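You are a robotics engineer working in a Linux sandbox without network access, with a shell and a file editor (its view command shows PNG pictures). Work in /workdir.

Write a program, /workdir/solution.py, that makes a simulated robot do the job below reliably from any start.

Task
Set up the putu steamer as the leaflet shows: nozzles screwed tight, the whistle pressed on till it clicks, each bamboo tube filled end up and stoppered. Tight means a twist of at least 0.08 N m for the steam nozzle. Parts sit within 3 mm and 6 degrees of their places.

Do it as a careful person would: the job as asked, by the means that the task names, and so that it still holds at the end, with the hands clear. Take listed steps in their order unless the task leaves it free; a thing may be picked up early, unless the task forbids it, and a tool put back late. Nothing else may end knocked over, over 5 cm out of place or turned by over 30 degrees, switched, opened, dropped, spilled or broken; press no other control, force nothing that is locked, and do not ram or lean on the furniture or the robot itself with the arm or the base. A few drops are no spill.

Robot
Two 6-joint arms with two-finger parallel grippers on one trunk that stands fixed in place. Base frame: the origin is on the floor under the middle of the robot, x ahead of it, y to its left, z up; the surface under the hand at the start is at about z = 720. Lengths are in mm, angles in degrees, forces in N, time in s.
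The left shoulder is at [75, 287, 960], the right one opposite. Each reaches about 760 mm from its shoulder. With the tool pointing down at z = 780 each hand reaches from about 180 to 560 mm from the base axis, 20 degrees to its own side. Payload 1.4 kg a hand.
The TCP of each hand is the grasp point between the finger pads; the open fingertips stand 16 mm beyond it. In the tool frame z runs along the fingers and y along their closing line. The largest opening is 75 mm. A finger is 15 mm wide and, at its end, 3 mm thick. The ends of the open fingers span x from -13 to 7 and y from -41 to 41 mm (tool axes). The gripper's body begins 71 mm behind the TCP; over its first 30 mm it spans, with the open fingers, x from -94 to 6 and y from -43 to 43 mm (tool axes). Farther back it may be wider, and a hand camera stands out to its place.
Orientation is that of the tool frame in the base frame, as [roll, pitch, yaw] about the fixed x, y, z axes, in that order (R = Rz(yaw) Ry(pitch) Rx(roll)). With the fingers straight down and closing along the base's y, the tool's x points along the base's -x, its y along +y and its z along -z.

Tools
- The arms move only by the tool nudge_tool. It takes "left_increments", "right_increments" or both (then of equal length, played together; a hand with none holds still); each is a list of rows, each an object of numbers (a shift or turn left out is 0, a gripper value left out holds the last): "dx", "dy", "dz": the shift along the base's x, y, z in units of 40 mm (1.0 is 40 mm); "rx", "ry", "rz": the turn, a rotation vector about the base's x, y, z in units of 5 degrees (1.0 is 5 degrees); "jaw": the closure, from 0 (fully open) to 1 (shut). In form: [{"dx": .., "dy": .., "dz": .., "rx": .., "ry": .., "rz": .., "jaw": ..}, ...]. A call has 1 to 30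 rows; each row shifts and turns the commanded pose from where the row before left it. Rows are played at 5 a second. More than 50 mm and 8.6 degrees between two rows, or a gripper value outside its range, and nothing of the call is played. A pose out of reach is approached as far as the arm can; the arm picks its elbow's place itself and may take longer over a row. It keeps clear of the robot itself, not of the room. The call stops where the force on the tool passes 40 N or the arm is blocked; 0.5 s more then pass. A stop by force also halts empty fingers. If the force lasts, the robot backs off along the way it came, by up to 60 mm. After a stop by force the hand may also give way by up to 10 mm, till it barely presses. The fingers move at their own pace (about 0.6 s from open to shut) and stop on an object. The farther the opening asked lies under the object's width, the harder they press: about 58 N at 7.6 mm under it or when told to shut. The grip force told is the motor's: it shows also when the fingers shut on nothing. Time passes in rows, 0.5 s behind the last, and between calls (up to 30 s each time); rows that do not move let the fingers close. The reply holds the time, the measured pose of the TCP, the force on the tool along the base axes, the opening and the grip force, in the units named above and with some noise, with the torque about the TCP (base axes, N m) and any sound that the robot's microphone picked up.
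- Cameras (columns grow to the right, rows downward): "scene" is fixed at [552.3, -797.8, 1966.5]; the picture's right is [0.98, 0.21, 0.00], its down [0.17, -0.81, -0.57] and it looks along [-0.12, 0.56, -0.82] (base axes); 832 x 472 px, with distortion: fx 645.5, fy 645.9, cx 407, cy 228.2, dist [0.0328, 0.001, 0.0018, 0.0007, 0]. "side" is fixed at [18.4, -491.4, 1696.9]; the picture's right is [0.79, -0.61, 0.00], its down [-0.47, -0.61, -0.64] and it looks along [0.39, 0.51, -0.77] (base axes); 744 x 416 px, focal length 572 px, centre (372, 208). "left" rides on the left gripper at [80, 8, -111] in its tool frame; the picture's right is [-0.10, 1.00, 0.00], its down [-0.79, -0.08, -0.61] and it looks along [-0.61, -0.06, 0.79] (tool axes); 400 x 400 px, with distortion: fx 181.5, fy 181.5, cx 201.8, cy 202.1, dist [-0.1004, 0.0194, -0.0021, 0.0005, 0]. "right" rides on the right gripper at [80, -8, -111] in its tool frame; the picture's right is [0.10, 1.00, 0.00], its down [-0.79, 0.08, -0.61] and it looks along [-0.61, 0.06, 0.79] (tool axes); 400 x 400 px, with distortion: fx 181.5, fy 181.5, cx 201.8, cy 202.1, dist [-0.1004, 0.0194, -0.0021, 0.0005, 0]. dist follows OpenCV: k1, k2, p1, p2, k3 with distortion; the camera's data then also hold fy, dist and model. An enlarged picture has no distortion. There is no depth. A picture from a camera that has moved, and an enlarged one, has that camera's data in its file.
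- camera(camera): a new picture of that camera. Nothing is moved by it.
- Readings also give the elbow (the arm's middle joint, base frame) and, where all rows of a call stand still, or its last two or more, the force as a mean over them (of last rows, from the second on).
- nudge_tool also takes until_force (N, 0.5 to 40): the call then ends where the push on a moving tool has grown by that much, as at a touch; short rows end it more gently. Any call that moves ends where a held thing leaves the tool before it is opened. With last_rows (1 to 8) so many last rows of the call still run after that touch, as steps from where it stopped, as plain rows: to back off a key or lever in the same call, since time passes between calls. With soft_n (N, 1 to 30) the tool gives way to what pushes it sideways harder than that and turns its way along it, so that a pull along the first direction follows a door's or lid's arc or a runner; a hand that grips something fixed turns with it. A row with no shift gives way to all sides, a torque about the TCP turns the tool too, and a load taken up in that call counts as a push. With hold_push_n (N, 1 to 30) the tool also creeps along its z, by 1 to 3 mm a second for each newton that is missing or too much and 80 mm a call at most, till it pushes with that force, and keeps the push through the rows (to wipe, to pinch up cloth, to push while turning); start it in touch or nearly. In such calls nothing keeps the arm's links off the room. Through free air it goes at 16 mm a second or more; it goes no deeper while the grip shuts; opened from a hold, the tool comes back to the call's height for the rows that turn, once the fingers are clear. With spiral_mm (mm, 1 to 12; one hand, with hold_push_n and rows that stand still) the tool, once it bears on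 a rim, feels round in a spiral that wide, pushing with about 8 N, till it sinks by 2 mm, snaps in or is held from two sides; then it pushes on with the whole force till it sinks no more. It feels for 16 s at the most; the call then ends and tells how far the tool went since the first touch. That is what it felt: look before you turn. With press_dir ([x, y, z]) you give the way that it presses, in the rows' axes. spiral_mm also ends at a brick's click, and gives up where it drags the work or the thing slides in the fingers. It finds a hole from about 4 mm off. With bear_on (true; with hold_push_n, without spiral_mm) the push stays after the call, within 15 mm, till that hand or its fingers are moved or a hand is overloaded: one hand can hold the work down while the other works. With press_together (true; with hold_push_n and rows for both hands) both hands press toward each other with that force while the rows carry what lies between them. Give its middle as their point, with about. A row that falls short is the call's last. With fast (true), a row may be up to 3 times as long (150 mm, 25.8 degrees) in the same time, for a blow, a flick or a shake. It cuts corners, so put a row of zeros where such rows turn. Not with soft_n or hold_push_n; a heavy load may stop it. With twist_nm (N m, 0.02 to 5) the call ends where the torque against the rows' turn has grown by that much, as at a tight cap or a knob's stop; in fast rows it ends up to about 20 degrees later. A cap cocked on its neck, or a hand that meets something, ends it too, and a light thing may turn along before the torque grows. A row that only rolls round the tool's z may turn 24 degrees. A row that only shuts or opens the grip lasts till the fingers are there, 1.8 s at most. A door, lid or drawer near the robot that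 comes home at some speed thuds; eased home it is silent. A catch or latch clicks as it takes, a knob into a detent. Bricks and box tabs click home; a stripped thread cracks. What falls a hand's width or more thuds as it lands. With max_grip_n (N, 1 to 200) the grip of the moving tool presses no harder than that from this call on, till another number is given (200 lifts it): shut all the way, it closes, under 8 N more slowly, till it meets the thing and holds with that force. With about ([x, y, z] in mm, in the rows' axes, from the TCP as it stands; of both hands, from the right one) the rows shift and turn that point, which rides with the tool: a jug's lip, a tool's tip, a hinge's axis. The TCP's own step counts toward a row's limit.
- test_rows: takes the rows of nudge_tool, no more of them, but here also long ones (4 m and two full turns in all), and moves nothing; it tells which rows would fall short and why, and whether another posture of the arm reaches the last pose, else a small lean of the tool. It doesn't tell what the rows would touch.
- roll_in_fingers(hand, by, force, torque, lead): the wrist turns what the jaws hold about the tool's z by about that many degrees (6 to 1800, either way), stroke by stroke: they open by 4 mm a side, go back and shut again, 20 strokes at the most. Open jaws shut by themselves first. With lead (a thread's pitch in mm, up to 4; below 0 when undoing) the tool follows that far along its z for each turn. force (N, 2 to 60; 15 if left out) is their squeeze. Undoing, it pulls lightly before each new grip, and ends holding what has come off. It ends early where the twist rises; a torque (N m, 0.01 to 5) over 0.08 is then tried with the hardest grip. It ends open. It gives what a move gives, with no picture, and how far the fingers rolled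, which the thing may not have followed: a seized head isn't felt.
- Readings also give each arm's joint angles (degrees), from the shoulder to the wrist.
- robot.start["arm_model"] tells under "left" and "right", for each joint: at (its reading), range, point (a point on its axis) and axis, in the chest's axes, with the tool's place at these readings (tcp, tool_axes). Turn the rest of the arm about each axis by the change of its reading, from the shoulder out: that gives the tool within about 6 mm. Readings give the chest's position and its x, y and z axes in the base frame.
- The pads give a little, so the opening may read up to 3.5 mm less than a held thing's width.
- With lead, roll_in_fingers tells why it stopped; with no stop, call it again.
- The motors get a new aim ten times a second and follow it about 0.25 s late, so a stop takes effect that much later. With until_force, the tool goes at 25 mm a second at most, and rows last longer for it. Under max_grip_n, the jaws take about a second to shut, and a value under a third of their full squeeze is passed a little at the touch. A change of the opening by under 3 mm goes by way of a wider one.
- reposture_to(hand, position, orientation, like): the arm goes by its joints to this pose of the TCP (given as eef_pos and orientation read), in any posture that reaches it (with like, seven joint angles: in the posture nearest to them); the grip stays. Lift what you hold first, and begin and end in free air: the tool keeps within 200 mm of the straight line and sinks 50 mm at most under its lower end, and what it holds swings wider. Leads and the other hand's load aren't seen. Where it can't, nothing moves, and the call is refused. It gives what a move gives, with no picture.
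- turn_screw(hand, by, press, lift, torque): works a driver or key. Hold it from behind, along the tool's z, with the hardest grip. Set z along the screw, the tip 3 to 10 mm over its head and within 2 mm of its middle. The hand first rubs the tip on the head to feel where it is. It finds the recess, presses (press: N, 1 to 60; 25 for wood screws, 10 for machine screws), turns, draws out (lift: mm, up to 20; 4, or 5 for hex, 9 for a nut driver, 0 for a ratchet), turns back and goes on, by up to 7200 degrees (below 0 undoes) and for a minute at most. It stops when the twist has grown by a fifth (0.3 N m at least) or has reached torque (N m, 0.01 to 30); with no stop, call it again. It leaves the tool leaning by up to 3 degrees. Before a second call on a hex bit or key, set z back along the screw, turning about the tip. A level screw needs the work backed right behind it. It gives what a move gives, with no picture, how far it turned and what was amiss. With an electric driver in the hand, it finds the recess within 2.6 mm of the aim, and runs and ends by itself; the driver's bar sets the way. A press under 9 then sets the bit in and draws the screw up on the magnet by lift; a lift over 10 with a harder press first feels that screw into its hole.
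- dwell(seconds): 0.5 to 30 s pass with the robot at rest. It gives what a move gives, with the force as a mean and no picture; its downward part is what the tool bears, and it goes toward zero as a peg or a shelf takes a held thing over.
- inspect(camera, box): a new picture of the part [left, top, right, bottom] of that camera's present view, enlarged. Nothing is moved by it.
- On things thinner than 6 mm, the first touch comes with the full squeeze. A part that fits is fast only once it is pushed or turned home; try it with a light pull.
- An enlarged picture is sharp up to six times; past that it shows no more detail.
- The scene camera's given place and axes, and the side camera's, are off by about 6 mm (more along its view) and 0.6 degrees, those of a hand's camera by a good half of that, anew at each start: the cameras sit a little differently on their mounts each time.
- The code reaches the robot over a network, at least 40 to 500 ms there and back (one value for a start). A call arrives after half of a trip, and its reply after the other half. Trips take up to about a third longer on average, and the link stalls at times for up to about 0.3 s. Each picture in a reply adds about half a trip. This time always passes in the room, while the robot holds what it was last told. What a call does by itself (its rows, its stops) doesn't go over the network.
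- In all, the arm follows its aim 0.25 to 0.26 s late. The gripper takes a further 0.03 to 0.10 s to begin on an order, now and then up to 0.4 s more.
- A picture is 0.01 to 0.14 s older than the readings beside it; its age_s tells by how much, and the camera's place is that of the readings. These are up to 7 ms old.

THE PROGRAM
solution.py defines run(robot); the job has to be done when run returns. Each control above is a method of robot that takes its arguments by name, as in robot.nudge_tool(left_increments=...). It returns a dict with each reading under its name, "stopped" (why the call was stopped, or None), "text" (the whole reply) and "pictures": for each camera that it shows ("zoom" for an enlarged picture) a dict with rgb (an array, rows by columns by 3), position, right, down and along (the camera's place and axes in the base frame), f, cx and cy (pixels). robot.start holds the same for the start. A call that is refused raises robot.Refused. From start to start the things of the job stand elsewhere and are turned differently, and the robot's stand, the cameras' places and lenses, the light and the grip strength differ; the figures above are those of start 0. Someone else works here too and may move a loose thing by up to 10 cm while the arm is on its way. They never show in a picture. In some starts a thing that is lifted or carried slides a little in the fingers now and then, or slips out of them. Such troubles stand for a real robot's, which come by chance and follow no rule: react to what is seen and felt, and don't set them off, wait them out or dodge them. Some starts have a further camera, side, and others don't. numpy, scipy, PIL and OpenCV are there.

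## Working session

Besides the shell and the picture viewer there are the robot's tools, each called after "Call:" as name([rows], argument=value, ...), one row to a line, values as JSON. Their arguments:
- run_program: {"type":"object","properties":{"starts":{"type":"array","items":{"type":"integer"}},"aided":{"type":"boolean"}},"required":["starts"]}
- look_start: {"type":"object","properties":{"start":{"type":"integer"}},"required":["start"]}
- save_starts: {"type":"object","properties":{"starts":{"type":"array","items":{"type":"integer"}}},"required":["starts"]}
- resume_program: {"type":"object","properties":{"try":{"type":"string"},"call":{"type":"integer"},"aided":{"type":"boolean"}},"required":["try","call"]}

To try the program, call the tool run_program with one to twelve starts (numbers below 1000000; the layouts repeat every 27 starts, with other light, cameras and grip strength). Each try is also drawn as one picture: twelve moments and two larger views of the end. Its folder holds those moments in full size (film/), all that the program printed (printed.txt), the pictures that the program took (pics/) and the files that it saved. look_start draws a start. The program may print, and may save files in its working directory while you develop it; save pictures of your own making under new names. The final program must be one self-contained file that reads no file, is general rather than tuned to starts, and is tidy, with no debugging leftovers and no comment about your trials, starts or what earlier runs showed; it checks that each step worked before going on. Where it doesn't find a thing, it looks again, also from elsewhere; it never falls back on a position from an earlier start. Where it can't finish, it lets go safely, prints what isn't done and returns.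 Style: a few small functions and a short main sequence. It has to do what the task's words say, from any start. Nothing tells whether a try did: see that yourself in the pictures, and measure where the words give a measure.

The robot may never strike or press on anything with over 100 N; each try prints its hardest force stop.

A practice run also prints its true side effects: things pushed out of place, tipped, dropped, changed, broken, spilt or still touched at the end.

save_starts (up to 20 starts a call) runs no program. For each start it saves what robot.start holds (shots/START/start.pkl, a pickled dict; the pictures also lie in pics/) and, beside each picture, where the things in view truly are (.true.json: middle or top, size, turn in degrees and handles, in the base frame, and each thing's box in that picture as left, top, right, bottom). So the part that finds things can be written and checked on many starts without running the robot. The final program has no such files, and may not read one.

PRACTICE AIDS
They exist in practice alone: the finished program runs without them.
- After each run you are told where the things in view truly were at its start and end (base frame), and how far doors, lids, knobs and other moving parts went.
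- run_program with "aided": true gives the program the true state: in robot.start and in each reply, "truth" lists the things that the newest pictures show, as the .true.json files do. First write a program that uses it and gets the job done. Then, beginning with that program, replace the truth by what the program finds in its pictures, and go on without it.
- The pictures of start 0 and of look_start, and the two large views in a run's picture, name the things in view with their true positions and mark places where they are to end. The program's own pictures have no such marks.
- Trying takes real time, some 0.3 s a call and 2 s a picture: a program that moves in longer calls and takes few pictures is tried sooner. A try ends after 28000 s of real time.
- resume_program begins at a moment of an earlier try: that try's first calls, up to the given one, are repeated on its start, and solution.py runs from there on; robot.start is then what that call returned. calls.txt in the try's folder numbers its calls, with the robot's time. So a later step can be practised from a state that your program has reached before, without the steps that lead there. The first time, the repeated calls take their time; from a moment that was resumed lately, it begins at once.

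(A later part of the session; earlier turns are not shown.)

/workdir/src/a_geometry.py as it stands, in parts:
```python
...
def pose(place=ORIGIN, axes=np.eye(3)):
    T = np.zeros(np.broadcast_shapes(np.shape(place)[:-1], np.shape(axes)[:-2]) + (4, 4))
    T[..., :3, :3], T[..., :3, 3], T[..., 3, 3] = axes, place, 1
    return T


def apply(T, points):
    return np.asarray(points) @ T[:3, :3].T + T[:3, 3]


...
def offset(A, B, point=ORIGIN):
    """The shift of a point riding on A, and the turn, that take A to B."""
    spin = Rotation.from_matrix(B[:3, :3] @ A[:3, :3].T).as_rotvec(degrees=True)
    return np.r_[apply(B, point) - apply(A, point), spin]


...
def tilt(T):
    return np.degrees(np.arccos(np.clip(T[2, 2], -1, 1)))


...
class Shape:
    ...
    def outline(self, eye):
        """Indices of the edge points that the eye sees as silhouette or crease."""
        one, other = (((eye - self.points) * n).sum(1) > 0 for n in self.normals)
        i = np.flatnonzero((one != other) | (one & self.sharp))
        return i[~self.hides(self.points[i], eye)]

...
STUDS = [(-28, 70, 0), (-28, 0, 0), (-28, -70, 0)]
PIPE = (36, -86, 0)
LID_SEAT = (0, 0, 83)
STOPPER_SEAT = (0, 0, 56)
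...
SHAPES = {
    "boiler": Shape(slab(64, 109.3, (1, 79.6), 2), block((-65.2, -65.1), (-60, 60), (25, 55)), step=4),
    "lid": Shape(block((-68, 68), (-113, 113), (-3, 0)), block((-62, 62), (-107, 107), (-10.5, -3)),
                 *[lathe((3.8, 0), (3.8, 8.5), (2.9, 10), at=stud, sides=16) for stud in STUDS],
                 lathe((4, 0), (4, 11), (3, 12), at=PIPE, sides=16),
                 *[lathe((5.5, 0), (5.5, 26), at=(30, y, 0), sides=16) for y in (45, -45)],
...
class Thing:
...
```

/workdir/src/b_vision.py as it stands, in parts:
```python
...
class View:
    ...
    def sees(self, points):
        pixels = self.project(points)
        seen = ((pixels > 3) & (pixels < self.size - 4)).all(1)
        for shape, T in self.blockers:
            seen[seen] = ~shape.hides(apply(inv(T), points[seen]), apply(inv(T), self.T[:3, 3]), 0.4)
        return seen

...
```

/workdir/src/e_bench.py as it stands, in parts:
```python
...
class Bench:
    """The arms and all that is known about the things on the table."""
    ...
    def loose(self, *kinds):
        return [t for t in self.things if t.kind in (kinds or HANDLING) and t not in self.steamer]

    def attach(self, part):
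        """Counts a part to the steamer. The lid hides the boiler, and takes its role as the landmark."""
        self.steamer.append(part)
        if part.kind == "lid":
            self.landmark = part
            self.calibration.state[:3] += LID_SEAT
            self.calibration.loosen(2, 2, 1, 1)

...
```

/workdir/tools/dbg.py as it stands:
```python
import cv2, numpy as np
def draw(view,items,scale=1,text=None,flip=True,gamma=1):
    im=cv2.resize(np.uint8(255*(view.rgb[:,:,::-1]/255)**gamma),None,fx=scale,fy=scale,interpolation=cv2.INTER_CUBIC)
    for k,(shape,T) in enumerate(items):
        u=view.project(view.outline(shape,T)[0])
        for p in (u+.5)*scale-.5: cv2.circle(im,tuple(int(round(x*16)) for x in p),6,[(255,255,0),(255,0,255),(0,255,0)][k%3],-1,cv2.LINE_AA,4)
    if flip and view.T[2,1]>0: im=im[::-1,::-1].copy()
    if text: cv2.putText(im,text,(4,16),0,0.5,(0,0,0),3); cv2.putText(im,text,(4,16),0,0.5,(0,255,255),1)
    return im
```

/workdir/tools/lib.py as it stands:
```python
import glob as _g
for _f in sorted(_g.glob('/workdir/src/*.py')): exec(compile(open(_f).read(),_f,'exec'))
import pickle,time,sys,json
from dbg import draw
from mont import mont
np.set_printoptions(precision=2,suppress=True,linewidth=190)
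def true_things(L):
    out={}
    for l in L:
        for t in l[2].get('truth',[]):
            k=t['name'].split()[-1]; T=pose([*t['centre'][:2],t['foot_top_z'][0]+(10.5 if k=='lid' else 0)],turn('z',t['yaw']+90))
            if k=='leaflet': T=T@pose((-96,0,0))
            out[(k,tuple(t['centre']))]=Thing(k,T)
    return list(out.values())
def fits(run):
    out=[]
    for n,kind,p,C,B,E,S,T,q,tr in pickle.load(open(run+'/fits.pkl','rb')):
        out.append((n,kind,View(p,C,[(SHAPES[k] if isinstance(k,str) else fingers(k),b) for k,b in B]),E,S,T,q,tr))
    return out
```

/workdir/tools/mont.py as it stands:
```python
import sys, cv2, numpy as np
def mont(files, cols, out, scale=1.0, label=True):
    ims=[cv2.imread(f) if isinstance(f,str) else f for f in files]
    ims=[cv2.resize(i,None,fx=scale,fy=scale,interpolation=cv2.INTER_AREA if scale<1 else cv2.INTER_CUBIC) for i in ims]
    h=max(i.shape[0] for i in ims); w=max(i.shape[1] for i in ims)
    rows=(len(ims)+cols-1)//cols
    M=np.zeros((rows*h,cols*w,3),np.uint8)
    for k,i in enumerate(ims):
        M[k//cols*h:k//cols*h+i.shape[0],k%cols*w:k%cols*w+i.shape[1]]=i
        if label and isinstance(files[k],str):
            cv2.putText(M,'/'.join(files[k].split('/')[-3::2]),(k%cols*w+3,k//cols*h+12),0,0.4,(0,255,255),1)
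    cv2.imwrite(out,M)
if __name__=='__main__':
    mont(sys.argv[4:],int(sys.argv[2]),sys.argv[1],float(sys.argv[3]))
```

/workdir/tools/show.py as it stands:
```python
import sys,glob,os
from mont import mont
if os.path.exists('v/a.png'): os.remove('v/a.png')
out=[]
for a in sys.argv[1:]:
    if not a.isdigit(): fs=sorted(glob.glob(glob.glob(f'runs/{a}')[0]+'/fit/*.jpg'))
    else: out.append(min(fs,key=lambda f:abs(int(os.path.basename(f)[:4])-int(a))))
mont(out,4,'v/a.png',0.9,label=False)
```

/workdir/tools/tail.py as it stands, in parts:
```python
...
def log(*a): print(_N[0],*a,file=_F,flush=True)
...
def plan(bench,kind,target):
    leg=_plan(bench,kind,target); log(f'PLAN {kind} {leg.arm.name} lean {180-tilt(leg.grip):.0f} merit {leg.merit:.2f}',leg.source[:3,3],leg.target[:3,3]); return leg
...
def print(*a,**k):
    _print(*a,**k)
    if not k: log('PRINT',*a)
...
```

View /workdir/v/a.png

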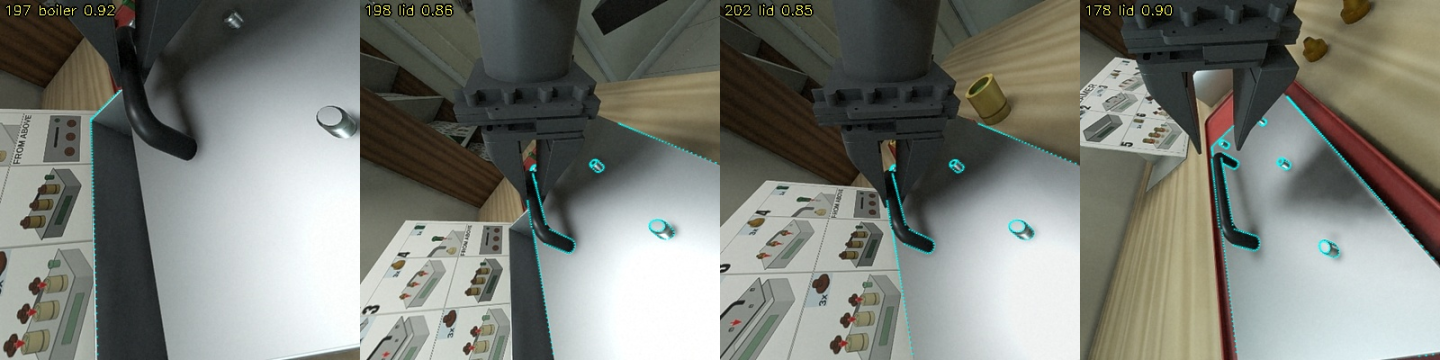

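```bash
cd /workdir; cat > tools/t12.py <<'E'
import re,glob,numpy as np,sys
np.set_printoptions(precision=1,suppress=True,linewidth=190)
num=lambda s:np.array(re.findall(r'-?\d+\.?\d*',s),float)
for d in sorted(sum([glob.glob(f'/workdir/runs/{a}*') for a in sys.argv[1:]],[])):
    L=open(d+'/log.txt').read().splitlines()
    i=[k for k,l in enumerate(L) if 'PLAN lid' in l]
    if not i: continue
    i=i[0]
    st=num([l for l in L[:i] if 'learn' in l][-1].split('[')[1])
    b=[l for l in L[:i] if 'see boiler' in l and '([' in l][-1]; bt=num(b.split('([')[1])
    e=[];yaw=[]
    for l in L[i:]:
        if 'AFTER' in l or 'PRINT' in l or (len(e) and 'max_g=200' in l): break
        if 'see lid' in l and '([' in l:
            at=num(l.split('at[')[1].split(']')[0]); t=num(l.split('([')[1])
            if np.linalg.norm(t[:2]-bt[:2])<15: e.append(at+(0,0,13.5)-t[:3])
    if e: print(d[-12:],'state-truth',st[:3]-(*bt[:2],720),'yaw',round(st[3]-bt[3]-90,1),'loaded est-truth',np.mean(e,0),len(e),'=> miss',st[:2]-bt[:2]-np.mean(e,0)[:2])
E
python3 tools/t12.py 01[3-9]; grep -E "see boiler|learn" runs/019_start32/log.txt | head -24 | cut -c1-190
```

```text
s/013_start3 state-truth [-562.8 -100.6 -720.5] yaw 5.2 loaded est-truth [ 3.5 17.8 -0.6] 5 => miss [-566.3 -118.4]
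s/015_start8 state-truth [3.4 0.5 0.2] yaw 0.7 loaded est-truth [ 3.2 -0.9  2. ] 8 => miss [0.2 1.4]
/017_start30 state-truth [1.5 1.2 0. ] yaw 0.3 loaded est-truth [0.  1.6 0.6] 31 => miss [ 1.5 -0.4]
/017_start33 state-truth [ 1.3 -0.2  0. ] yaw 0.1 loaded est-truth [-1.9 -2.5 -1. ] 37 => miss [3.2 2.3]
/017_start34 state-truth [2.6 1.4 0.1] yaw 0.2 loaded est-truth [0.9 1.1 1.7] 30 => miss [1.7 0.3]
/017_start36 state-truth [1.5 1.2 0.2] yaw 0.1 loaded est-truth [ 0.4  1.7 -1.3] 5 => miss [ 1.1 -0.5]
/019_start29 state-truth [2.9 1.  0.1] yaw -0.2 loaded est-truth [ 2.7 -0.5  0.7] 31 => miss [0.2 1.5]
/019_start30 state-truth [1.7 1.3 0. ] yaw 0.1 loaded est-truth [0.8 0.  1.3] 10 => miss [0.9 1.3]
/019_start32 state-truth [1.6 1.2 0. ] yaw 0.6 loaded est-truth [0.7 1.4 0.9] 25 => miss [ 0.9 -0.2]
/019_start33 state-truth [ 0.6 -0.2 -0.1] yaw 0.2 loaded est-truth [ 0.2  0.4 -0.2] 4 => miss [ 0.4 -0.6]
/019_start36 state-truth [1.5 1.4 0.2] yaw 0.1 loaded est-truth [ 0.7  1.  -1.2] 27 => miss [0.8 0.4]
15  see boiler q0.79 at[635.4   0.2 731.8] tilt3.8 d[ 12.4 -12.7  -8.5  -3.7   0.9  -2. ] sd[1.1 1.  0.9] ([614.0, -3.0, 760.0], -95.0, 0)
16  see boiler q0.52 at[586.1 355.2 709.3] tilt9.3 d[23.2  8.3 13.4 -0.2 -9.3  0.2] sd[1.2 1.1 1.4]
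17  see boiler q0.57 at[747.5 434.5 721.1] tilt3.2 d[ 1.7  0.   1.4 -3.2 -0.5 -1.9] sd[5.6 3.2 5.1]
18  see boiler q0.26 at[503.   23.3 689.2] tilt1.0 d[ 3.1 -3.7 -3.8  0.9 -0.3  0.7] sd[1.3 1.9 1.8]
23  see boiler q0.79 at[615.    5.9 709.6] tilt1.4 d[ 6.7  7.1 -4.5 -1.2 -0.8  0.4] sd[1.2 1.2 1.1] ([614.0, -3.0, 760.0], -95.0, 0)
24  see boiler q0.40 at[ 532.2 -440.6  723.1] tilt1.4 d[-3.2  2.1  2.  -0.8  1.1 -0.4] sd[1.5 1.1 1.5]
25  see boiler q0.52 at[ 501.7 -684.2  774.9] tilt2.8 d[ -0.7 -34.1  34.1  -2.7   0.7   0.1] sd[1.4 1.3 1.3]
27  see boiler q0.89 at[607.2  -6.2 717.3] tilt4.8 d[-27.1  -6.2 -14.5  -4.1   2.6  -1.1] sd[0.3 0.3 0.5] ([614.0, -3.0, 760.0], -95.0, 0)
27    learn 1.5 [622.1   5.5 720.   -1.5] [-0.  -0.  -0.  -0.4  4.1 -2.4 -0.  -0.   0.4 -0.   0.  -0.  -0.  -0.   0. ]
29  see boiler q0.90 at[618.8   2.  718. ] tilt1.1 d[-2.5 -3.5 -1.9  0.3  1.1 -0.1] sd[0.2 0.2 0.3] ([614.0, -3.0, 760.0], -95.0, 0)
29    learn 2.1 [617.1  -0.3 720.1  -4. ] [-0.   0.1 -0.1 -0.8  2.6 -4.5 -0.   0.  -0.9  0.7 -0.1 -0.6 -0.1 -0.   0. ]
31  see boiler q0.91 at[617.7  -1.  720.8] tilt0.3 d[1.2 0.2 0.8 0.3 0.1 0.3] sd[0.2 0.2 0.2] ([614.0, -3.0, 760.0], -95.0, 0)
31    learn 1.2 [618.3  -0.7 720.1  -3.7] [-0.   0.2 -0.1 -1.1  2.7 -4.3 -0.   0.  -1.2  0.2  0.5 -0.2 -0.   0.1  0. ]
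33  see boiler q0.88 at[618.   -2.2 721.6] tilt0.3 d[-0.5 -0.9  1.  -0.2 -0.2 -0.3] sd[0.3 0.2 0.3] ([614.0, -3.0, 760.0], -95.0, 0)
33    learn 1.1 [618.2  -0.8 720.1  -3.8] [-0.   0.2 -0.1 -1.   2.7 -4.3 -0.   0.  -1.4  0.2  0.6 -0.2 -0.   0.1  0. ]
35  see boiler q0.83 at[621.   -2.5 709.8] tilt0.2 d[  3.3  -0.8 -11.4   0.1   0.2  -0.4] sd[0.8 0.8 0.7] ([614.0, -3.0, 760.0], -95.0, 0)
35    learn 5.1 [616.9  -2.  720.   -4.4] [-0.   0.9 -0.3 -1.5  2.5 -4.8 -0.   0.  -0.   0.5  0.8 -0.4  0.1 -0.   0. ]
37  see boiler q0.86 at[617.1   0.1 723.4] tilt1.3 d[-2.9  6.1  8.7 -0.4 -1.2  1.2] sd[0.3 0.2 0.4] ([614.0, -3.0, 760.0], -95.0, 0)
37    learn 0.2 [615.7  -2.1 720.   -4.5] [-0.1  0.   0.   0.8  0.5 -1.1  0.8 -0.1 -0.3 -0.1 -0.1  0.1 -0.   0.   0. ]
39  see boiler q0.82 at[615.4  -0.5 721.5] tilt0.2 d[-0.3  1.6  1.4  0.1 -0.2  0.1] sd[0.2 0.2 0.3] ([614.0, -3.0, 760.0], -95.0, 0)
39    learn 0.7 [615.   -2.1 720.1  -4.6] [-0.1  0.   0.1  0.8  0.4 -1.2  1.  -0.4 -0.8  0.5  0.3 -0.3 -0.  -0.   0. ]
41  see boiler q0.90 at[614.5  -0.8 719. ] tilt0.3 d[-0.2  0.7 -1.5  0.2  0.2  0.1] sd[0.2 0.2 0.2] ([614.0, -3.0, 760.0], -95.0, 0)
41    learn 0.6 [615.1  -2.  720.   -4.6] [-0.  -0.   0.1  0.9  0.2 -1.3  0.9 -0.7 -0.6  0.3  0.2 -0.3 -0.  -0.1  0. ]
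43  see boiler q0.86 at[615.7  -2.8 720.8] tilt0.0 d[ 0.7 -1.4  1.3 -0.  -0.  -0.5] sd[0.3 0.2 0.3] ([614.0, -3.0, 760.0], -95.0, 0)
```

```bash
cd /workdir; L=runs/019_start31/log.txt; grep -E "see boiler.*\(\[|stopped|SEEN|PRINT|heard" $L | cut -c1-200 | head -50; cat runs/019_start31/printed.txt | head
```

```text
15  see boiler q0.74 at[531.  -63.7 722.4] tilt1.4 d[ 1.6 -3.2 -1.2 -1.2 -0.7 -1. ] sd[0.9 1.2 0.9] ([523.0, -59.0, 760.0], -97.0, 0)
17 SEEN l bo0.74(9)
22  see boiler q0.76 at[547.5 -63.7 729.4] tilt4.9 d[-1.7 -2.7  4.  -1.2 -4.7 -0.2] sd[0.9 0.9 0.9] ([523.0, -59.0, 760.0], -97.0, 0)
22 SEEN r bo0.76(23)
24  see boiler q0.78 at[526.9 -65.2 721.2] tilt1.8 d[-17.6  -1.1  -8.1  -1.7  -0.5  -1. ] sd[0.3 0.2 0.4] ([523.0, -59.0, 760.0], -97.0, 0)
26  see boiler q0.72 at[524.1 -58.8 720.9] tilt0.6 d[-3.8 -0.9  1.2 -0.   0.6  0.4] sd[0.2 0.2 0.4] ([523.0, -59.0, 760.0], -97.0, 0)
28  see boiler q0.77 at[525.8 -57.2 722.3] tilt0.8 d[ 1.3  1.6  1.8  0.8 -0.1  0. ] sd[0.3 0.2 0.3] ([523.0, -59.0, 760.0], -97.0, 0)
30  see boiler q0.33 at[525.3 -60.2 717.2] tilt0.8 d[-0.  -0.4 -4.  -0.6 -0.5  0.4] sd[0.6 0.3 0.5] ([553.0, -55.0, 760.0], -96.0, 0)
31  see boiler q0.66 at[554.3 -54.3 721.5] tilt0.5 d[29.7  4.9  0.3  0.2  0.5  2.1] sd[0.5 0.3 0.3] ([553.0, -55.0, 760.0], -96.0, 0)
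33  see boiler q0.75 at[552.6 -58.4 713.1] tilt0.5 d[-1.7 -3.8 -8.4 -0.3  0.3 -1.8] sd[0.7 1.  0.7] ([553.0, -55.0, 760.0], -96.0, 0)
35  see boiler q0.83 at[567.2 -37.7 732. ] tilt5.2 d[ 9.6 19.2 15.1  1.9 -4.8  0.8] sd[0.3 0.3 0.5] ([553.0, -55.0, 760.0], -96.0, 0)
37  see boiler q0.86 at[554.4 -54.4 720.6] tilt0.6 d[-1.1 -0.7  0.7 -0.5 -0.3 -0.1] sd[0.2 0.2 0.4] ([553.0, -55.0, 760.0], -96.0, 0)
39  see boiler q0.83 at[552.7 -50.  719.4] tilt0.7 d[-0.2  3.9 -0.7  0.7 -0.   0.2] sd[0.2 0.2 0.3] ([553.0, -55.0, 760.0], -96.0, 0)
41  see boiler q0.83 at[554.5 -54.6 722. ] tilt0.5 d[-0.2 -2.4  2.3  0.1 -0.5 -0.7] sd[0.3 0.1 0.3] ([553.0, -55.0, 760.0], -96.0, 0)
43  see boiler q0.74 at[554.5 -53.6 709.9] tilt0.6 d[  0.9   1.2 -11.1  -0.4   0.5   0.6] sd[0.7 0.7 0.7] ([553.0, -55.0, 760.0], -96.0, 0)
51 SEEN l tr0.87(6)
59 SEEN r tr0.84(5) [tr0.74]
66 SEEN l
72 SEEN r
79 SEEN l le0.67(-1)
84 SEEN r
90 SEEN l
95 SEEN r
101 SEEN l
108 SEEN r
117 SEEN l
127 SEEN r [li0.46] [li0.47]
134 SEEN l
143 SEEN r [li0.54] [li0.53]
151 SEEN l
158 SEEN r [li0.53] [li0.47]
166 SEEN l [li0.61]
175 SEEN r [li0.53] [li0.50] [li0.50]
181 SEEN l
189 SEEN r [li0.56] [li0.60]
210 SEEN l no0.83(2) no0.75(2) no0.78(5)
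238 SEEN r tu0.90(4) tu0.91(4) tu0.79(4) tu0.75(4) no0.76(4) st0.81(4) wh0.78(9) wh0.47(6) st0.48(11)
252 SEEN l
272 SEEN r tu0.88(3) tu0.76(3) st0.80(5) st0.62(4) [st0.46] st0.47(14)
287 SEEN l
309 SEEN r [st0.51] [st0.48] [st0.50]
324 SEEN l
344 SEEN r st0.82(3) [st0.47] [st0.47]
344 PRINT Not finished: no lid is to be seen.
Not finished: no lid is to be seen.
```

View /workdir/runs/019_start31/film.png

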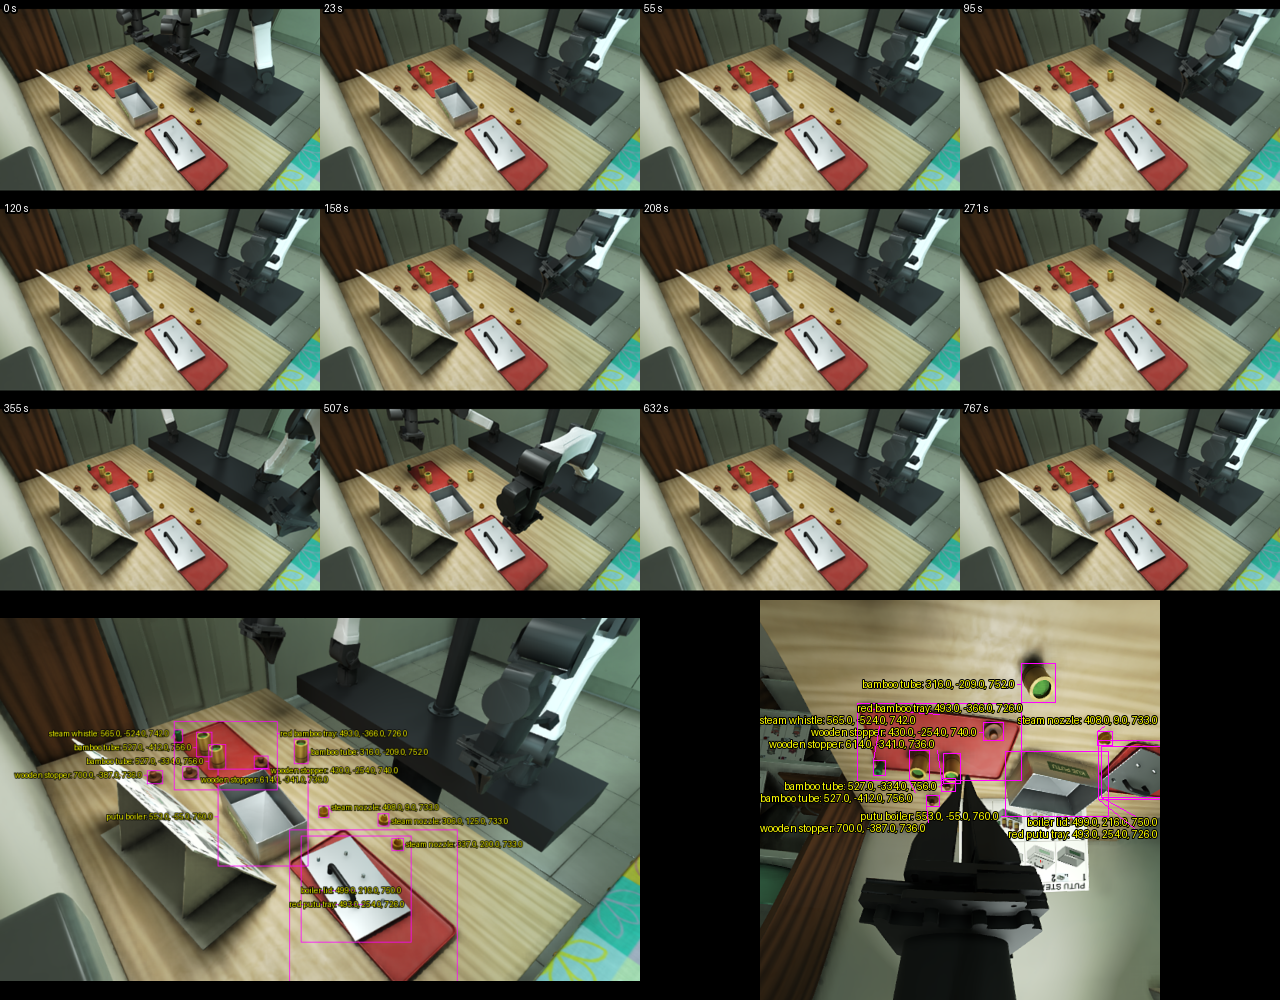

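```bash
cd /workdir; L=runs/019_start31/log.txt; awk '$1>=108 && $1<=135' $L | cut -c1-200; ls runs/019_start31/pics | sed -n 1,6p; ls runs/019_start31/pics | wc -l; sed -n 108,118p runs/019_start31/calls.txt | cut -c1-150
```

```text
108  see lid q0.37 at[ 635.1 -417.9  734.2] tilt2.9 d[-0.8 -0.5 -3.2  1.  -2.7 -0.9] sd[1.3 0.7 1.2]
108 SEEN r
109   mv l n10 [-59.5  28.8   0.9   5.6  25.   23.6]  -> [322.5 327.7 996.3] F[-1.3  0.2 -1. ] M[-0.03, -0.03, -0.01] w2.2 g0.0 t196 
110   mv r n10 [-55.9 -29.2  -7.8  -3.1  24.3 -24.1]  -> [ 322.8 -330.3 1007.4] F[-1.9  0.1 -1.4] M[0.02, -0.02, 0.05] w2.3 g0.1 t199 
115  see lid q0.52 at[430.6 260.6 808.7] tilt1.7 d[-1.4  3.3 -1.1  0.4  1.7  0.4] sd[1.6 1.6 3.1]
116  see lid q0.31 at[456.5  25.  804. ] tilt0.5 d[-1.4  1.5  0.6 -0.1 -0.5  0.2] sd[1.4 2.  1.7]
117  see lid q0.38 at[601.5 -15.3 812.9] tilt3.6 d[-1.8 -4.1  5.  -1.4 -3.3 -3.1] sd[2.  2.3 1.8]
117 SEEN l
122  see lid q0.46 at[ 447.7 -653.3  806.2] tilt2.1 d[ 0.8 -3.4 -2.8 -2.1  0.  -0.5] sd[1.4 2.  2.1]
123  see lid q0.42 at[ 428.9 -378.   806.2] tilt1.9 d[-0.8  1.2 -1.9  1.3  1.3 -0.7] sd[0.7 0.7 1.2]
124  see lid q0.43 at[428.8 107.7 805.9] tilt2.3 d[ 1.   4.2 -1.7  1.7  1.6 -1.6] sd[1.9 3.  2.3]
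125  see lid q0.41 at[ 620.3 -644.1  810.4] tilt2.3 d[ 1.5  0.  -1.1  1.9 -1.3 -0.2] sd[1.9 1.5 1.6]
126  see lid q0.49 at[ 676.1 -283.4  734.6] tilt1.0 d[-2.2 -3.1 -0.7 -0.5 -0.9 -0.7] sd[3.8 1.6 3.8]
127  see lid q0.47 at[ 587.8 -108.5  809.5] tilt0.1 d[-1.9 -0.9  2.3  0.  -0.1 -0. ] sd[1.6 1.2 1.4]
127 SEEN r [li0.46] [li0.47]
128   mv l n10 [ 55.8 -28.5   1.   -5.6 -24.4 -23.5]  -> [375.2 299.1 997.8] F[ 1.6 -0.2  1. ] M[0.0, 0.03, 0.02] w2.2 g0.0 t271 
129   mv r n10 [ 54.2  28.8   7.2   3.4 -23.6  24.2]  -> [ 375.4 -302.2 1014. ] F[ 0.7 -0.3  0.1] M[0.03, 0.02, -0.03] w2.3 g0.0 t273 
134  see lid q0.32 at[458.6  56.1 806.1] tilt2.3 d[ 0.4 -0.7 -1.   2.3  0.3 -0.7] sd[1.2 2.  1.6]
134 SEEN l
000_left.json
000_left.png
000_right.json
000_right.png
000_scene.json
000_scene.png
608
108 192.9 s inspect
109 195.9 s nudge_tool
110 198.6 s nudge_tool
111 198.8 s inspect
112 207.6 s inspect
113 213.8 s inspect
114 219.8 s inspect
115 224.7 s inspect
116 225.2 s inspect
117 225.6 s inspect
118 226.0 s inspect
```

```bash
cd /workdir; ls runs/019_start31/pics | sed -n 150,190p | tr '\n' ' '; awk '$1>=84 && $1<=107' runs/019_start31/log.txt | cut -c1-150; python3 tools/show.py '019*31' 115 116 117 134
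```

```text
116_zoom.png 120_zoom.json 120_zoom.png 121_zoom.json 121_zoom.png 122_zoom.json 122_zoom.png 123_zoom.json 123_zoom.png 125_zoom.json 125_zoom.png 126_zoom.json 126_zoom.png 127_zoom.json 127_zoom.png 129_zoom.json 129_zoom.png 130_zoom.json 130_zoom.png 132_zoom.json 132_zoom.png 133_zoom.json 133_zoom.png 136_zoom.json 136_zoom.png 137_zoom.json 137_zoom.png 139_zoom.json 139_zoom.png 140_zoom.json 140_zoom.png 142_zoom.json 142_zoom.png 143_zoom.json 143_zoom.png 144_zoom.json 144_zoom.png 145_zoom.json 145_zoom.png 146_zoom.json 146_zoom.png 84  see leaflet q0.55 at[ 770.1 -454.8  723.6] tilt0.6 d[ 4.5 -1.4  2.6 -0.5 -0.3  0.3] sd[3.4 0.9 2.7]
84 SEEN r
85   mv l n11 [ -64.4 -168.6   -3.3    0.4    0.7   35.1]  -> [315.5 328.9 996.7] F[1.3 0.2 0.8] M[-0.06, 0.02, -0.02] w2.2 g0.0 t117 
86   mv r n11 [-58.2 179.9  -3.4   4.5  -2.1 -35.4]  -> [ 320.3 -331.  1004.9] F[ 1.3 -0.2  0.8] M[0.02, 0.03, -0.01] w2.3 g0.1 t120 
90 SEEN l
95  see lid q0.37 at[ 467.3 -314.1  735.6] tilt1.7 d[ 0.8  1.6 -0.7  0.5  1.6 -0.1] sd[0.8 0.6 1.3]
95 SEEN r
96   mv l n10 [ 63.3 -30.    0.7  -5.4 -25.6 -23.8]  -> [378.8 300.3 996.4] F[ 1.1 -0.4  1.1] M[-0.06, 0.03, 0.01] w2.2 g0.1 t158 
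97   mv r n10 [ 57.1  29.7  10.3   3.  -25.3  24.4]  -> [ 376.3 -302.3 1015.2] F[ 1.8 -0.1  1. ] M[0.03, 0.01, -0.04] w2.3 g0.2 t160 
101 SEEN l
106  see lid q0.44 at[ 737.  -508.6  750.6] tilt0.9 d[ 30.8 -13.6  14.4  -0.9   0.1   5. ] sd[2.6 1.2 1.6]
107  see lid q0.38 at[ 743.7 -224.8  736.2] tilt0.4 d[ 1.8  1.   2.4 -0.2 -0.3  0.3] sd[2.8 0.5 1.9]
```

View /workdir/v/a.png

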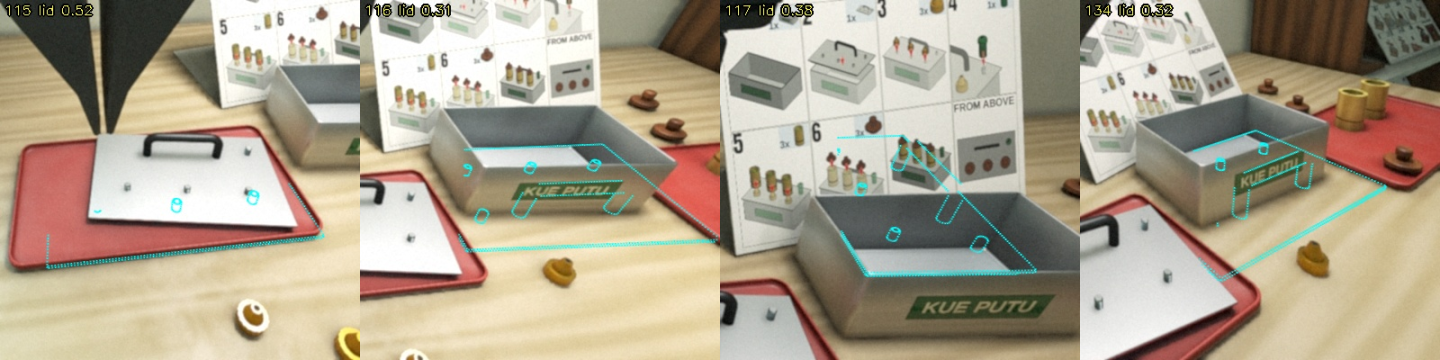

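```bash
cd /workdir; for r in 019_start29 019_start30 019_start31 019_start32 019_start33 019_start36 018_start34 018_start39; do echo $r; grep -E "see leaflet" runs/$r/log.txt | cut -c1-130 | awk '{split($4,a,"q"); if (a[2]>0.55) print}'; done; python3 - <<'E'
import pickle
L=pickle.load(open('/workdir/v/layouts.pkl','rb'))
for n in sorted(L):
    d={t['name']:t for t in L[n]}
    le=[t for k,t in d.items() if 'leaflet' in k]; b=d['putu boiler']
    print(n,b['centre'],b['yaw'],[(t['centre'],t['yaw']) for t in le],[(t['centre'][:2],t['yaw']) for k,t in d.items() if 'tray' in k or 'lid' in k])
print(sorted({t['name'] for n in L for t in L[n]}))
E
```

```text
019_start29
72  see leaflet q0.93 at[669.5 -53.9 718.4] tilt1.9 d[-1.4  1.   0.9 -0.3  1.8  0.2] sd[3.3 2.7 2.5]
78  see leaflet q0.97 at[667.6 -56.9 726.4] tilt1.5 d[-0.9 -0.2  0.7 -0.6  1.4 -0.3] sd[1.4 0.5 1. ]
019_start30
65  see leaflet q0.96 at[686.4  70.9 725.4] tilt1.9 d[ 0.8 -0.4 -0.5  0.1  1.9 -0. ] sd[1.5 0.5 0.8]
72  see leaflet q0.95 at[680.1  65.2 722.4] tilt1.8 d[-3.1 -1.6 -0.9 -0.5  1.7 -0.5] sd[2.7 1.8 1.6]
019_start31
66  see leaflet q0.92 at[663.1 -89.8 725.2] tilt1.7 d[-2.4  1.4  1.5 -0.1  1.7  0.3] sd[3.1 2.5 1.8]
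71  see leaflet q0.96 at[657.2 -93.7 723.5] tilt2.4 d[ 2.5  0.7 -0.4 -0.1  2.4  0.1] sd[1.2 0.5 1.1]
79  see leaflet q0.67 at[345.6 339.7 720.2] tilt1.7 d[ 0.1 -0.1 -0.2  1.   1.4  0.1] sd[2.2 0.3 1.8]
019_start32
68  see leaflet q0.96 at[753.8 -16.7 723.5] tilt2.0 d[-1.5  0.2  0.2  0.4  1.9  0.4] sd[2.4 1.1 1.3]
74  see leaflet q0.97 at[754.3 -20.2 724.4] tilt1.7 d[ 1.7  0.4 -0.5 -0.   1.7 -0.1] sd[1.8 0.8 0.9]
019_start33
67  see leaflet q0.93 at[653.7  48.8 730.3] tilt2.6 d[ 5.4 -2.  -2.6  1.3  2.2 -0.8] sd[3.8 1.4 2.8]
73  see leaflet q0.97 at[658.   41.8 721.9] tilt2.6 d[ 2.   0.9 -0.6 -0.1  2.6  0.1] sd[2.8 2.2 2.2]
019_start36
68  see leaflet q0.96 at[657.6 158.9 725.1] tilt1.9 d[ 0.4 -0.3 -0.1  0.7  1.8  0.1] sd[1.1 0.5 0.9] ([752.0, 141.0, 853.0], -98.0
69  see leaflet q0.60 at[756.3 571.9 717. ] tilt0.6 d[-1.7 -0.2 -1.4 -0.6 -0.2 -0.1] sd[4.4 1.6 3.1]
74  see leaflet q0.78 at[619.4 121.8 724.8] tilt1.3 d[-1.5 -0.9 -0.1 -0.6  1.1  0.2] sd[2.8 2.6 1.5]
018_start34
57  see leaflet q0.96 at[690.3   8.6 721.3] tilt2.4 d[-0.4  0.3  0.2  0.3  2.3  0.1] sd[2.1 1.1 1.4]
58  see leaflet q0.93 at[697.1   4.8 716.9] tilt2.0 d[-1.1  0.4  0.5 -0.4  1.9  0.1] sd[2.7 1.4 1.9]
59  see leaflet q0.87 at[710.8   3.3 717.7] tilt1.6 d[-10.2  -0.3   3.2   0.1   1.6  -2.8] sd[2.3 1.2 1.5]
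66  see leaflet q0.97 at[690.9   2.8 726.7] tilt1.7 d[ 0.7  0.4 -0.5 -0.2  1.7  0.1] sd[1.7 0.9 1.1]
018_start39
58  see leaflet q0.75 at[595.  -88.5 727.1] tilt1.4 d[-0.8  0.1  0.6  1.   1.   0. ] sd[2.9 2.6 1.7]
59  see leaflet q0.68 at[578.3 -76.  728.6] tilt1.8 d[ 2.8 -2.3  1.5  1.6  0.8 -0.8] sd[3.5 3.  1.8]
66  see leaflet q0.97 at[ 633.6 -118.8  724.1] tilt2.0 d[-0.1  0.2  0.4  0.   2.  -0.1] sd[1.  0.3 1. ] ([731.0, -115.0, 853.0], -
67  see leaflet q0.93 at[ 640.4 -118.3  725.1] tilt2.2 d[-4.7  0.  -0.1  0.7  2.1 -1.1] sd[1.  0.3 1. ] ([731.0, -115.0, 853.0], -
68  see leaflet q0.70 at[ 661.8 -538.2  718. ] tilt1.6 d[-0.2  0.2 -0.2  1.6  0.   0.2] sd[3.6 0.6 3.1]
0 [517.0, 102.0, 760.0] -87.0 [] [([505.0, 453.0], -91.0), ([493.0, -216.0], -90.0)]
1 [521.0, -2.0, 760.0] -88.0 [] [([508.0, 357.0], -88.0), ([490.0, -323.0], -88.0), ([510.0, 312.0], -88.0)]
2 [521.0, -8.0, 760.0] -89.0 [] [([399.0, 381.0], -75.0), ([411.0, 338.0], -75.0), ([493.0, -316.0], -90.0)]
3 [564.0, 101.0, 760.0] -94.0 [] [([494.0, 470.0], -102.0), ([485.0, 426.0], -102.0), ([530.0, -206.0], -95.0)]
4 [523.0, -59.0, 760.0] -97.0 [] [([499.0, 216.0], -99.0), ([493.0, -366.0], -90.0), ([493.0, 254.0], -90.0)]
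5 [614.0, -3.0, 760.0] -95.0 [] [([608.0, 357.0], -88.0)]
6 [530.0, 97.0, 760.0] -88.0 [] [([444.0, 461.0], -81.0), ([451.0, 417.0], -81.0), ([487.0, -254.0], -91.0)]
7 [563.0, -10.0, 760.0] -85.0 [] [([513.0, 351.0], -87.0), ([515.0, 306.0], -87.0)]
8 [527.0, -7.0, 760.0] -83.0 [] [([493.0, 349.0], -90.0), ([493.0, -316.0], -90.0), ([493.0, 304.0], -90.0)]
9 [515.0, 148.0, 760.0] -90.0 [] [([508.0, 547.0], -91.0), ([493.0, -166.0], -90.0)]
10 [527.0, 143.0, 760.0] -89.0 [] [([493.0, 499.0], -90.0), ([488.0, -191.0], -94.0)]
11 [574.0, -2.0, 760.0] -96.0 [] [([558.0, 349.0], -90.0), ([543.0, -316.0], -90.0)]
12 [529.0, -59.0, 760.0] -94.0 [] [([498.0, 294.0], -93.0), ([496.0, 249.0], -93.0), ([493.0, -366.0], -90.0)]
13 [581.0, 0.0, 760.0] -88.0 [] [([543.0, 349.0], -90.0), ([543.0, 304.0], -90.0), ([529.0, -300.0], -90.0)]
['bamboo tube', 'boiler lid', 'putu boiler', 'red bamboo tray', 'red putu tray', 'steam nozzle', 'steam whistle', 'wooden stopper']
```

```bash
cd /workdir; cat > tools/t13.py <<'E'
from lib import *
import glob
for r in sorted(glob.glob('/workdir/runs/01[6-9]*')):
    out=[]
    try: F=fits(r)
    except Exception as e: continue
    for n,kind,v,E,S,T,q,tr in F:
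        if kind in sys.argv[1:] and q>.6 and n<140:
            s=SHAPES[kind]; i=s.outline(apply(inv(T),v.T[:3,3])); out.append(f"q{q:.2f} sh{v.sees(apply(T,s.points[i])).mean():.2f}@{T[0,3]:.0f},{T[1,3]:.0f}")
    print(r[-11:],*out)
E
cd tools; OMP_NUM_THREADS=1 python3 t13.py leaflet;  OMP_NUM_THREADS=1 python3 t13.py tray
```

```text
016_start28 q0.82 sh0.40@672,30 q0.84 sh0.42@638,37 q0.80 sh0.43@629,39 q0.89 sh0.38@646,24 q0.79 sh0.28@616,35 q0.79 sh0.40@621,14
016_start30
016_start33
016_start34 q0.93 sh0.29@711,-41 q0.93 sh0.37@684,12 q0.83 sh0.22@627,251 q0.95 sh0.40@682,5 q0.86 sh0.42@659,-1 q0.78 sh0.19@635,-247
016_start36 q0.87 sh0.40@657,159 q0.77 sh0.16@639,253 q0.85 sh0.40@648,157 q0.66 sh0.55@299,-644 q0.64 sh0.37@620,58 q0.63 sh0.37@598,46
016_start39 q0.91 sh0.35@613,-74 q0.80 sh0.43@590,-91 q0.72 sh0.23@773,335 q0.82 sh0.41@633,-118 q0.73 sh0.25@646,-351 q0.71 sh0.42@644,-111
017_start30 q0.96 sh0.64@688,73 q0.68 sh0.81@763,61 q0.94 sh0.60@687,69 q0.92 sh0.60@679,64 q0.61 sh0.59@633,47
017_start33 q0.96 sh0.66@660,45 q0.95 sh0.66@658,46 q0.87 sh0.69@671,43 q0.96 sh0.68@658,41 q0.96 sh0.68@663,45 q0.92 sh0.64@643,28
017_start34 q0.96 sh0.65@691,10 q0.97 sh0.65@691,2
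017_start36 q0.96 sh0.62@658,159 q0.89 sh0.67@668,160 q0.62 sh0.65@572,90
018_start34 q0.96 sh0.65@690,9 q0.93 sh0.65@697,5 q0.87 sh0.66@711,3 q0.97 sh0.65@691,3
018_start39 q0.75 sh0.61@595,-89 q0.68 sh0.62@578,-76 q0.97 sh0.70@634,-119 q0.93 sh0.71@640,-118 q0.70 sh0.66@662,-538
019_start29 q0.93 sh0.65@670,-54 q0.97 sh0.68@668,-57
019_start30 q0.96 sh0.64@686,71 q0.95 sh0.60@680,65
019_start31 q0.92 sh0.50@663,-90 q0.96 sh0.57@657,-94 q0.67 sh0.75@346,340
019_start32 q0.96 sh0.60@754,-17 q0.97 sh0.64@754,-20
019_start33 q0.93 sh0.66@654,49 q0.97 sh0.68@658,42
019_start36 q0.96 sh0.62@658,159 q0.60 sh0.69@756,572 q0.78 sh0.64@619,122
016_start28
016_start30
016_start33
016_start34
016_start36
016_start39
017_start30
017_start33
017_start34
017_start36
018_start34
018_start39
019_start29 q0.93 sh1.00@413,346 q0.73 sh0.63@750,424 q0.88 sh0.98@498,-317 q0.77 sh0.53@832,-425
019_start30 q0.94 sh1.00@492,432 q0.83 sh0.81@768,528 q0.63 sh0.68@640,88 q0.72 sh0.97@530,-208 q0.64 sh0.95@569,-672
019_start31 q0.87 sh1.00@498,256 q0.84 sh0.97@491,-368 q0.74 sh0.61@815,-470
019_start32 q0.93 sh0.91@610,315 q0.78 sh0.56@830,419 q0.93 sh0.93@597,-317 q0.62 sh1.00@334,-425
019_start33 q0.90 sh1.00@457,423 q0.87 sh0.62@831,511 q0.66 sh1.00@491,-256
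019_start36 q0.89 sh1.00@511,505 q0.79 sh0.83@848,571 q0.81 sh1.00@490,-167 q0.63 sh1.00@545,-627
```

```bash
cd /workdir; cat > tools/t14.py <<'E'
from lib import *
L=pickle.load(open('/workdir/v/layouts.pkl','rb'))
class R: start=pickle.load(open('/workdir/shots/1/start.pkl','rb'))
def setup(n):
    b=Bench(R); b.things+=true_things([(0,0,{'truth':L[n]})])
    bo=[t for t in b.things if t.kind=='boiler'][0]; b.landmark=bo; b.steamer=[bo]
    b.things.append(Thing('leaflet',pose(bo.T[:3,3]+(130,-25,0))))
    if sum(t.kind=='tray' and t.T[1,3]>0 for t in b.things)==0:
        lid=b.loose('lid')[0]; T=lid.T@pose((0,-45,0)); T[2,3]=720; b.things.append(Thing('tray',T))
    return b,bo
def go(b,kind,host,place,out):
    for _ in range(3):
        target=host.T@pose(place); leg=plan(b,kind,target); out.append(f"{kind[:2]}{leg.arm.name[0]}{180-tilt(leg.grip):.0f}:{leg.merit:.2f}"+(f"@{leg.source[0,3]:.0f},{leg.source[1,3]:.0f}" if leg.merit<.45 else ''))
        leg.part.T=leg.target
        if norm(offset(leg.target,target)[:3])<1: b.attach(leg.part); return leg.part
        out[-1]+='(stop)'
if __name__=='__main__':
  for n in map(int,sys.argv[1:]):
    b,bo=setup(n); out=[]; t0=time.time()
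    try:
        lid=go(b,'lid',bo,LID_SEAT,out)
        for s in STUDS: go(b,'nozzle',lid,s,out)
        go(b,'whistle',lid,PIPE,out)
        for t in [go(b,'tube',lid,s,out) for s in STUDS]: go(b,'stopper',t,STOPPER_SEAT,out)
    except Setback as e: out.append('!!'+str(e)+str([(t.kind[:2],*t.T[:2,3].round().astype(int).tolist()) for t in b.loose()]))
    print(n,f'{time.time()-t0:.0f}s',*out,flush=True)
E
cd tools; (OMP_NUM_THREADS=1 python3 t14.py 0 1 2 3 4 5 6 > /tmp/a.txt &  OMP_NUM_THREADS=1 python3 t14.py 7 8 9 10 11 12 13 > /tmp/b.txt; wait); cat /tmp/a.txt /tmp/b.txt; grep -E "PLAN" ../runs/019_start30/log.txt; tail -22 ../runs/019_start30/log.txt | grep "see nozzle" | cut -c1-160
```

```text
0 5s lil33:0.74 nol30:0.90 nol35:0.95 nol30:0.96 whr40:0.92 tur50:0.84 tur40:0.89 tur30:0.95 stl30:0.89 str40:0.89 str30:0.94
1 5s lil33:0.77 nol30:0.97 nol30:0.92 nor30:0.91 whr30:0.99 tur35:0.92 tur30:0.96 tur30:0.98 str35:0.92 str30:0.96 str30:0.98
2 5s lil33:0.79 nol30:0.97 nor30:0.94 nor30:0.93 whr30:0.96 tur35:0.93 tur30:0.96 tur30:0.98 str35:0.93 str30:0.96 str30:0.98
3 7s lil25:0.77 nol30:0.97 nol30:0.98 nol45:0.23@726,345 whr55:0.47 tul50:0.87 tur45:0.89 tur35:0.94 stl35:0.84 str50:0.88 str40:0.93
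4 5s lil33:0.76 nol30:0.94 nor30:0.92 nor45:0.76 whr30:0.99 tur30:0.92 tur30:0.98 tur30:0.99 str30:0.95 str30:0.98 str45:0.90
5 13s lil52:0.74 nol45:0.82 !!the nozzle cannot be reached[('tu', 484, -136), ('st', 557, -183), ('tu', 627, -284), ('st', 566, -265), ('tu', 479, -536), ('st', 635, -439), ('no', 429, 226), ('no', 464, 101), ('wh', 558, -412)]
6 4s lil20:0.81 nol40:0.95 nol30:0.97 nol35:0.89 whr40:0.94 tul50:0.85 tur40:0.90 tur30:0.96 stl30:0.90 str40:0.90 str35:0.94
7 4s lil42:0.76 nol30:0.91 nor40:0.90 nor30:0.89 whr40:0.96 tur40:0.92 tur35:0.96 tur30:0.99 str40:0.92 str35:0.96 str30:0.99
8 5s lil40:0.78 nol30:0.96 nor30:0.95 nol40:0.60(stop) nor30:0.93 whr30:0.97 tur35:0.93 tur30:0.97 tur30:0.98 str35:0.93 str30:0.97 str30:0.98
9 5s lil33:0.75 nol30:0.92 nol35:0.97 nol30:0.87 whr50:0.83 tul35:0.93 tul45:0.88 tur35:0.92 stl25:0.91 stl35:0.87 str35:0.91
10 5s lil25:0.76 nol45:0.92 nol30:0.98 nol30:0.89 whr45:0.82 tul40:0.91 tur45:0.86 tur35:0.92 stl30:0.90 str50:0.86 str40:0.91
11 4s lil50:0.76 nol35:0.94 nor45:0.89 nor30:0.94 whr35:0.89 tur45:0.90 tur35:0.96 tur30:0.98 str45:0.89 str40:0.94 str30:0.98
12 5s lil42:0.74 nol30:0.95 nor30:0.96 nor45:0.75 whr30:0.99 tur30:0.96 tur30:0.98 tur30:0.99 str35:0.95 str30:0.98 str30:0.99
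13 4s lil50:0.76 nol40:0.94 nor45:0.86 nor45:0.76 whr40:0.95 tur45:0.91 tur40:0.94 tur30:0.98 str45:0.91 str40:0.94 str35:0.97
290 PLAN lid left lean 25 merit 0.74 [494.7 472.3 737.4] [564.  105.5 796.9]
347 PLAN nozzle left lean 30 merit 0.63 [430.1 150.  716.9] [541.5 175.  803. ]
477 PLAN nozzle left lean 35 merit 0.75 [438.   90.3 718. ] [537.  103.9 805. ]
604  see nozzle q0.72 at[535.2 104.9 804.5] tilt0.5 d[ 0.9  1.7 -0.4  0.3  0.4  0. ] sd[0.4 0.2 0.2] ([535.0, 104.0, 816.0], 174.0, 0)
611  see nozzle q0.76 at[535.2 103.  805.4] tilt0.8 d[ 0.2 -1.9  0.9  0.1  0.8  0.6] sd[0.3 0.2 0.3] ([536.0, 104.0, 816.0], 174.0, 0)
```

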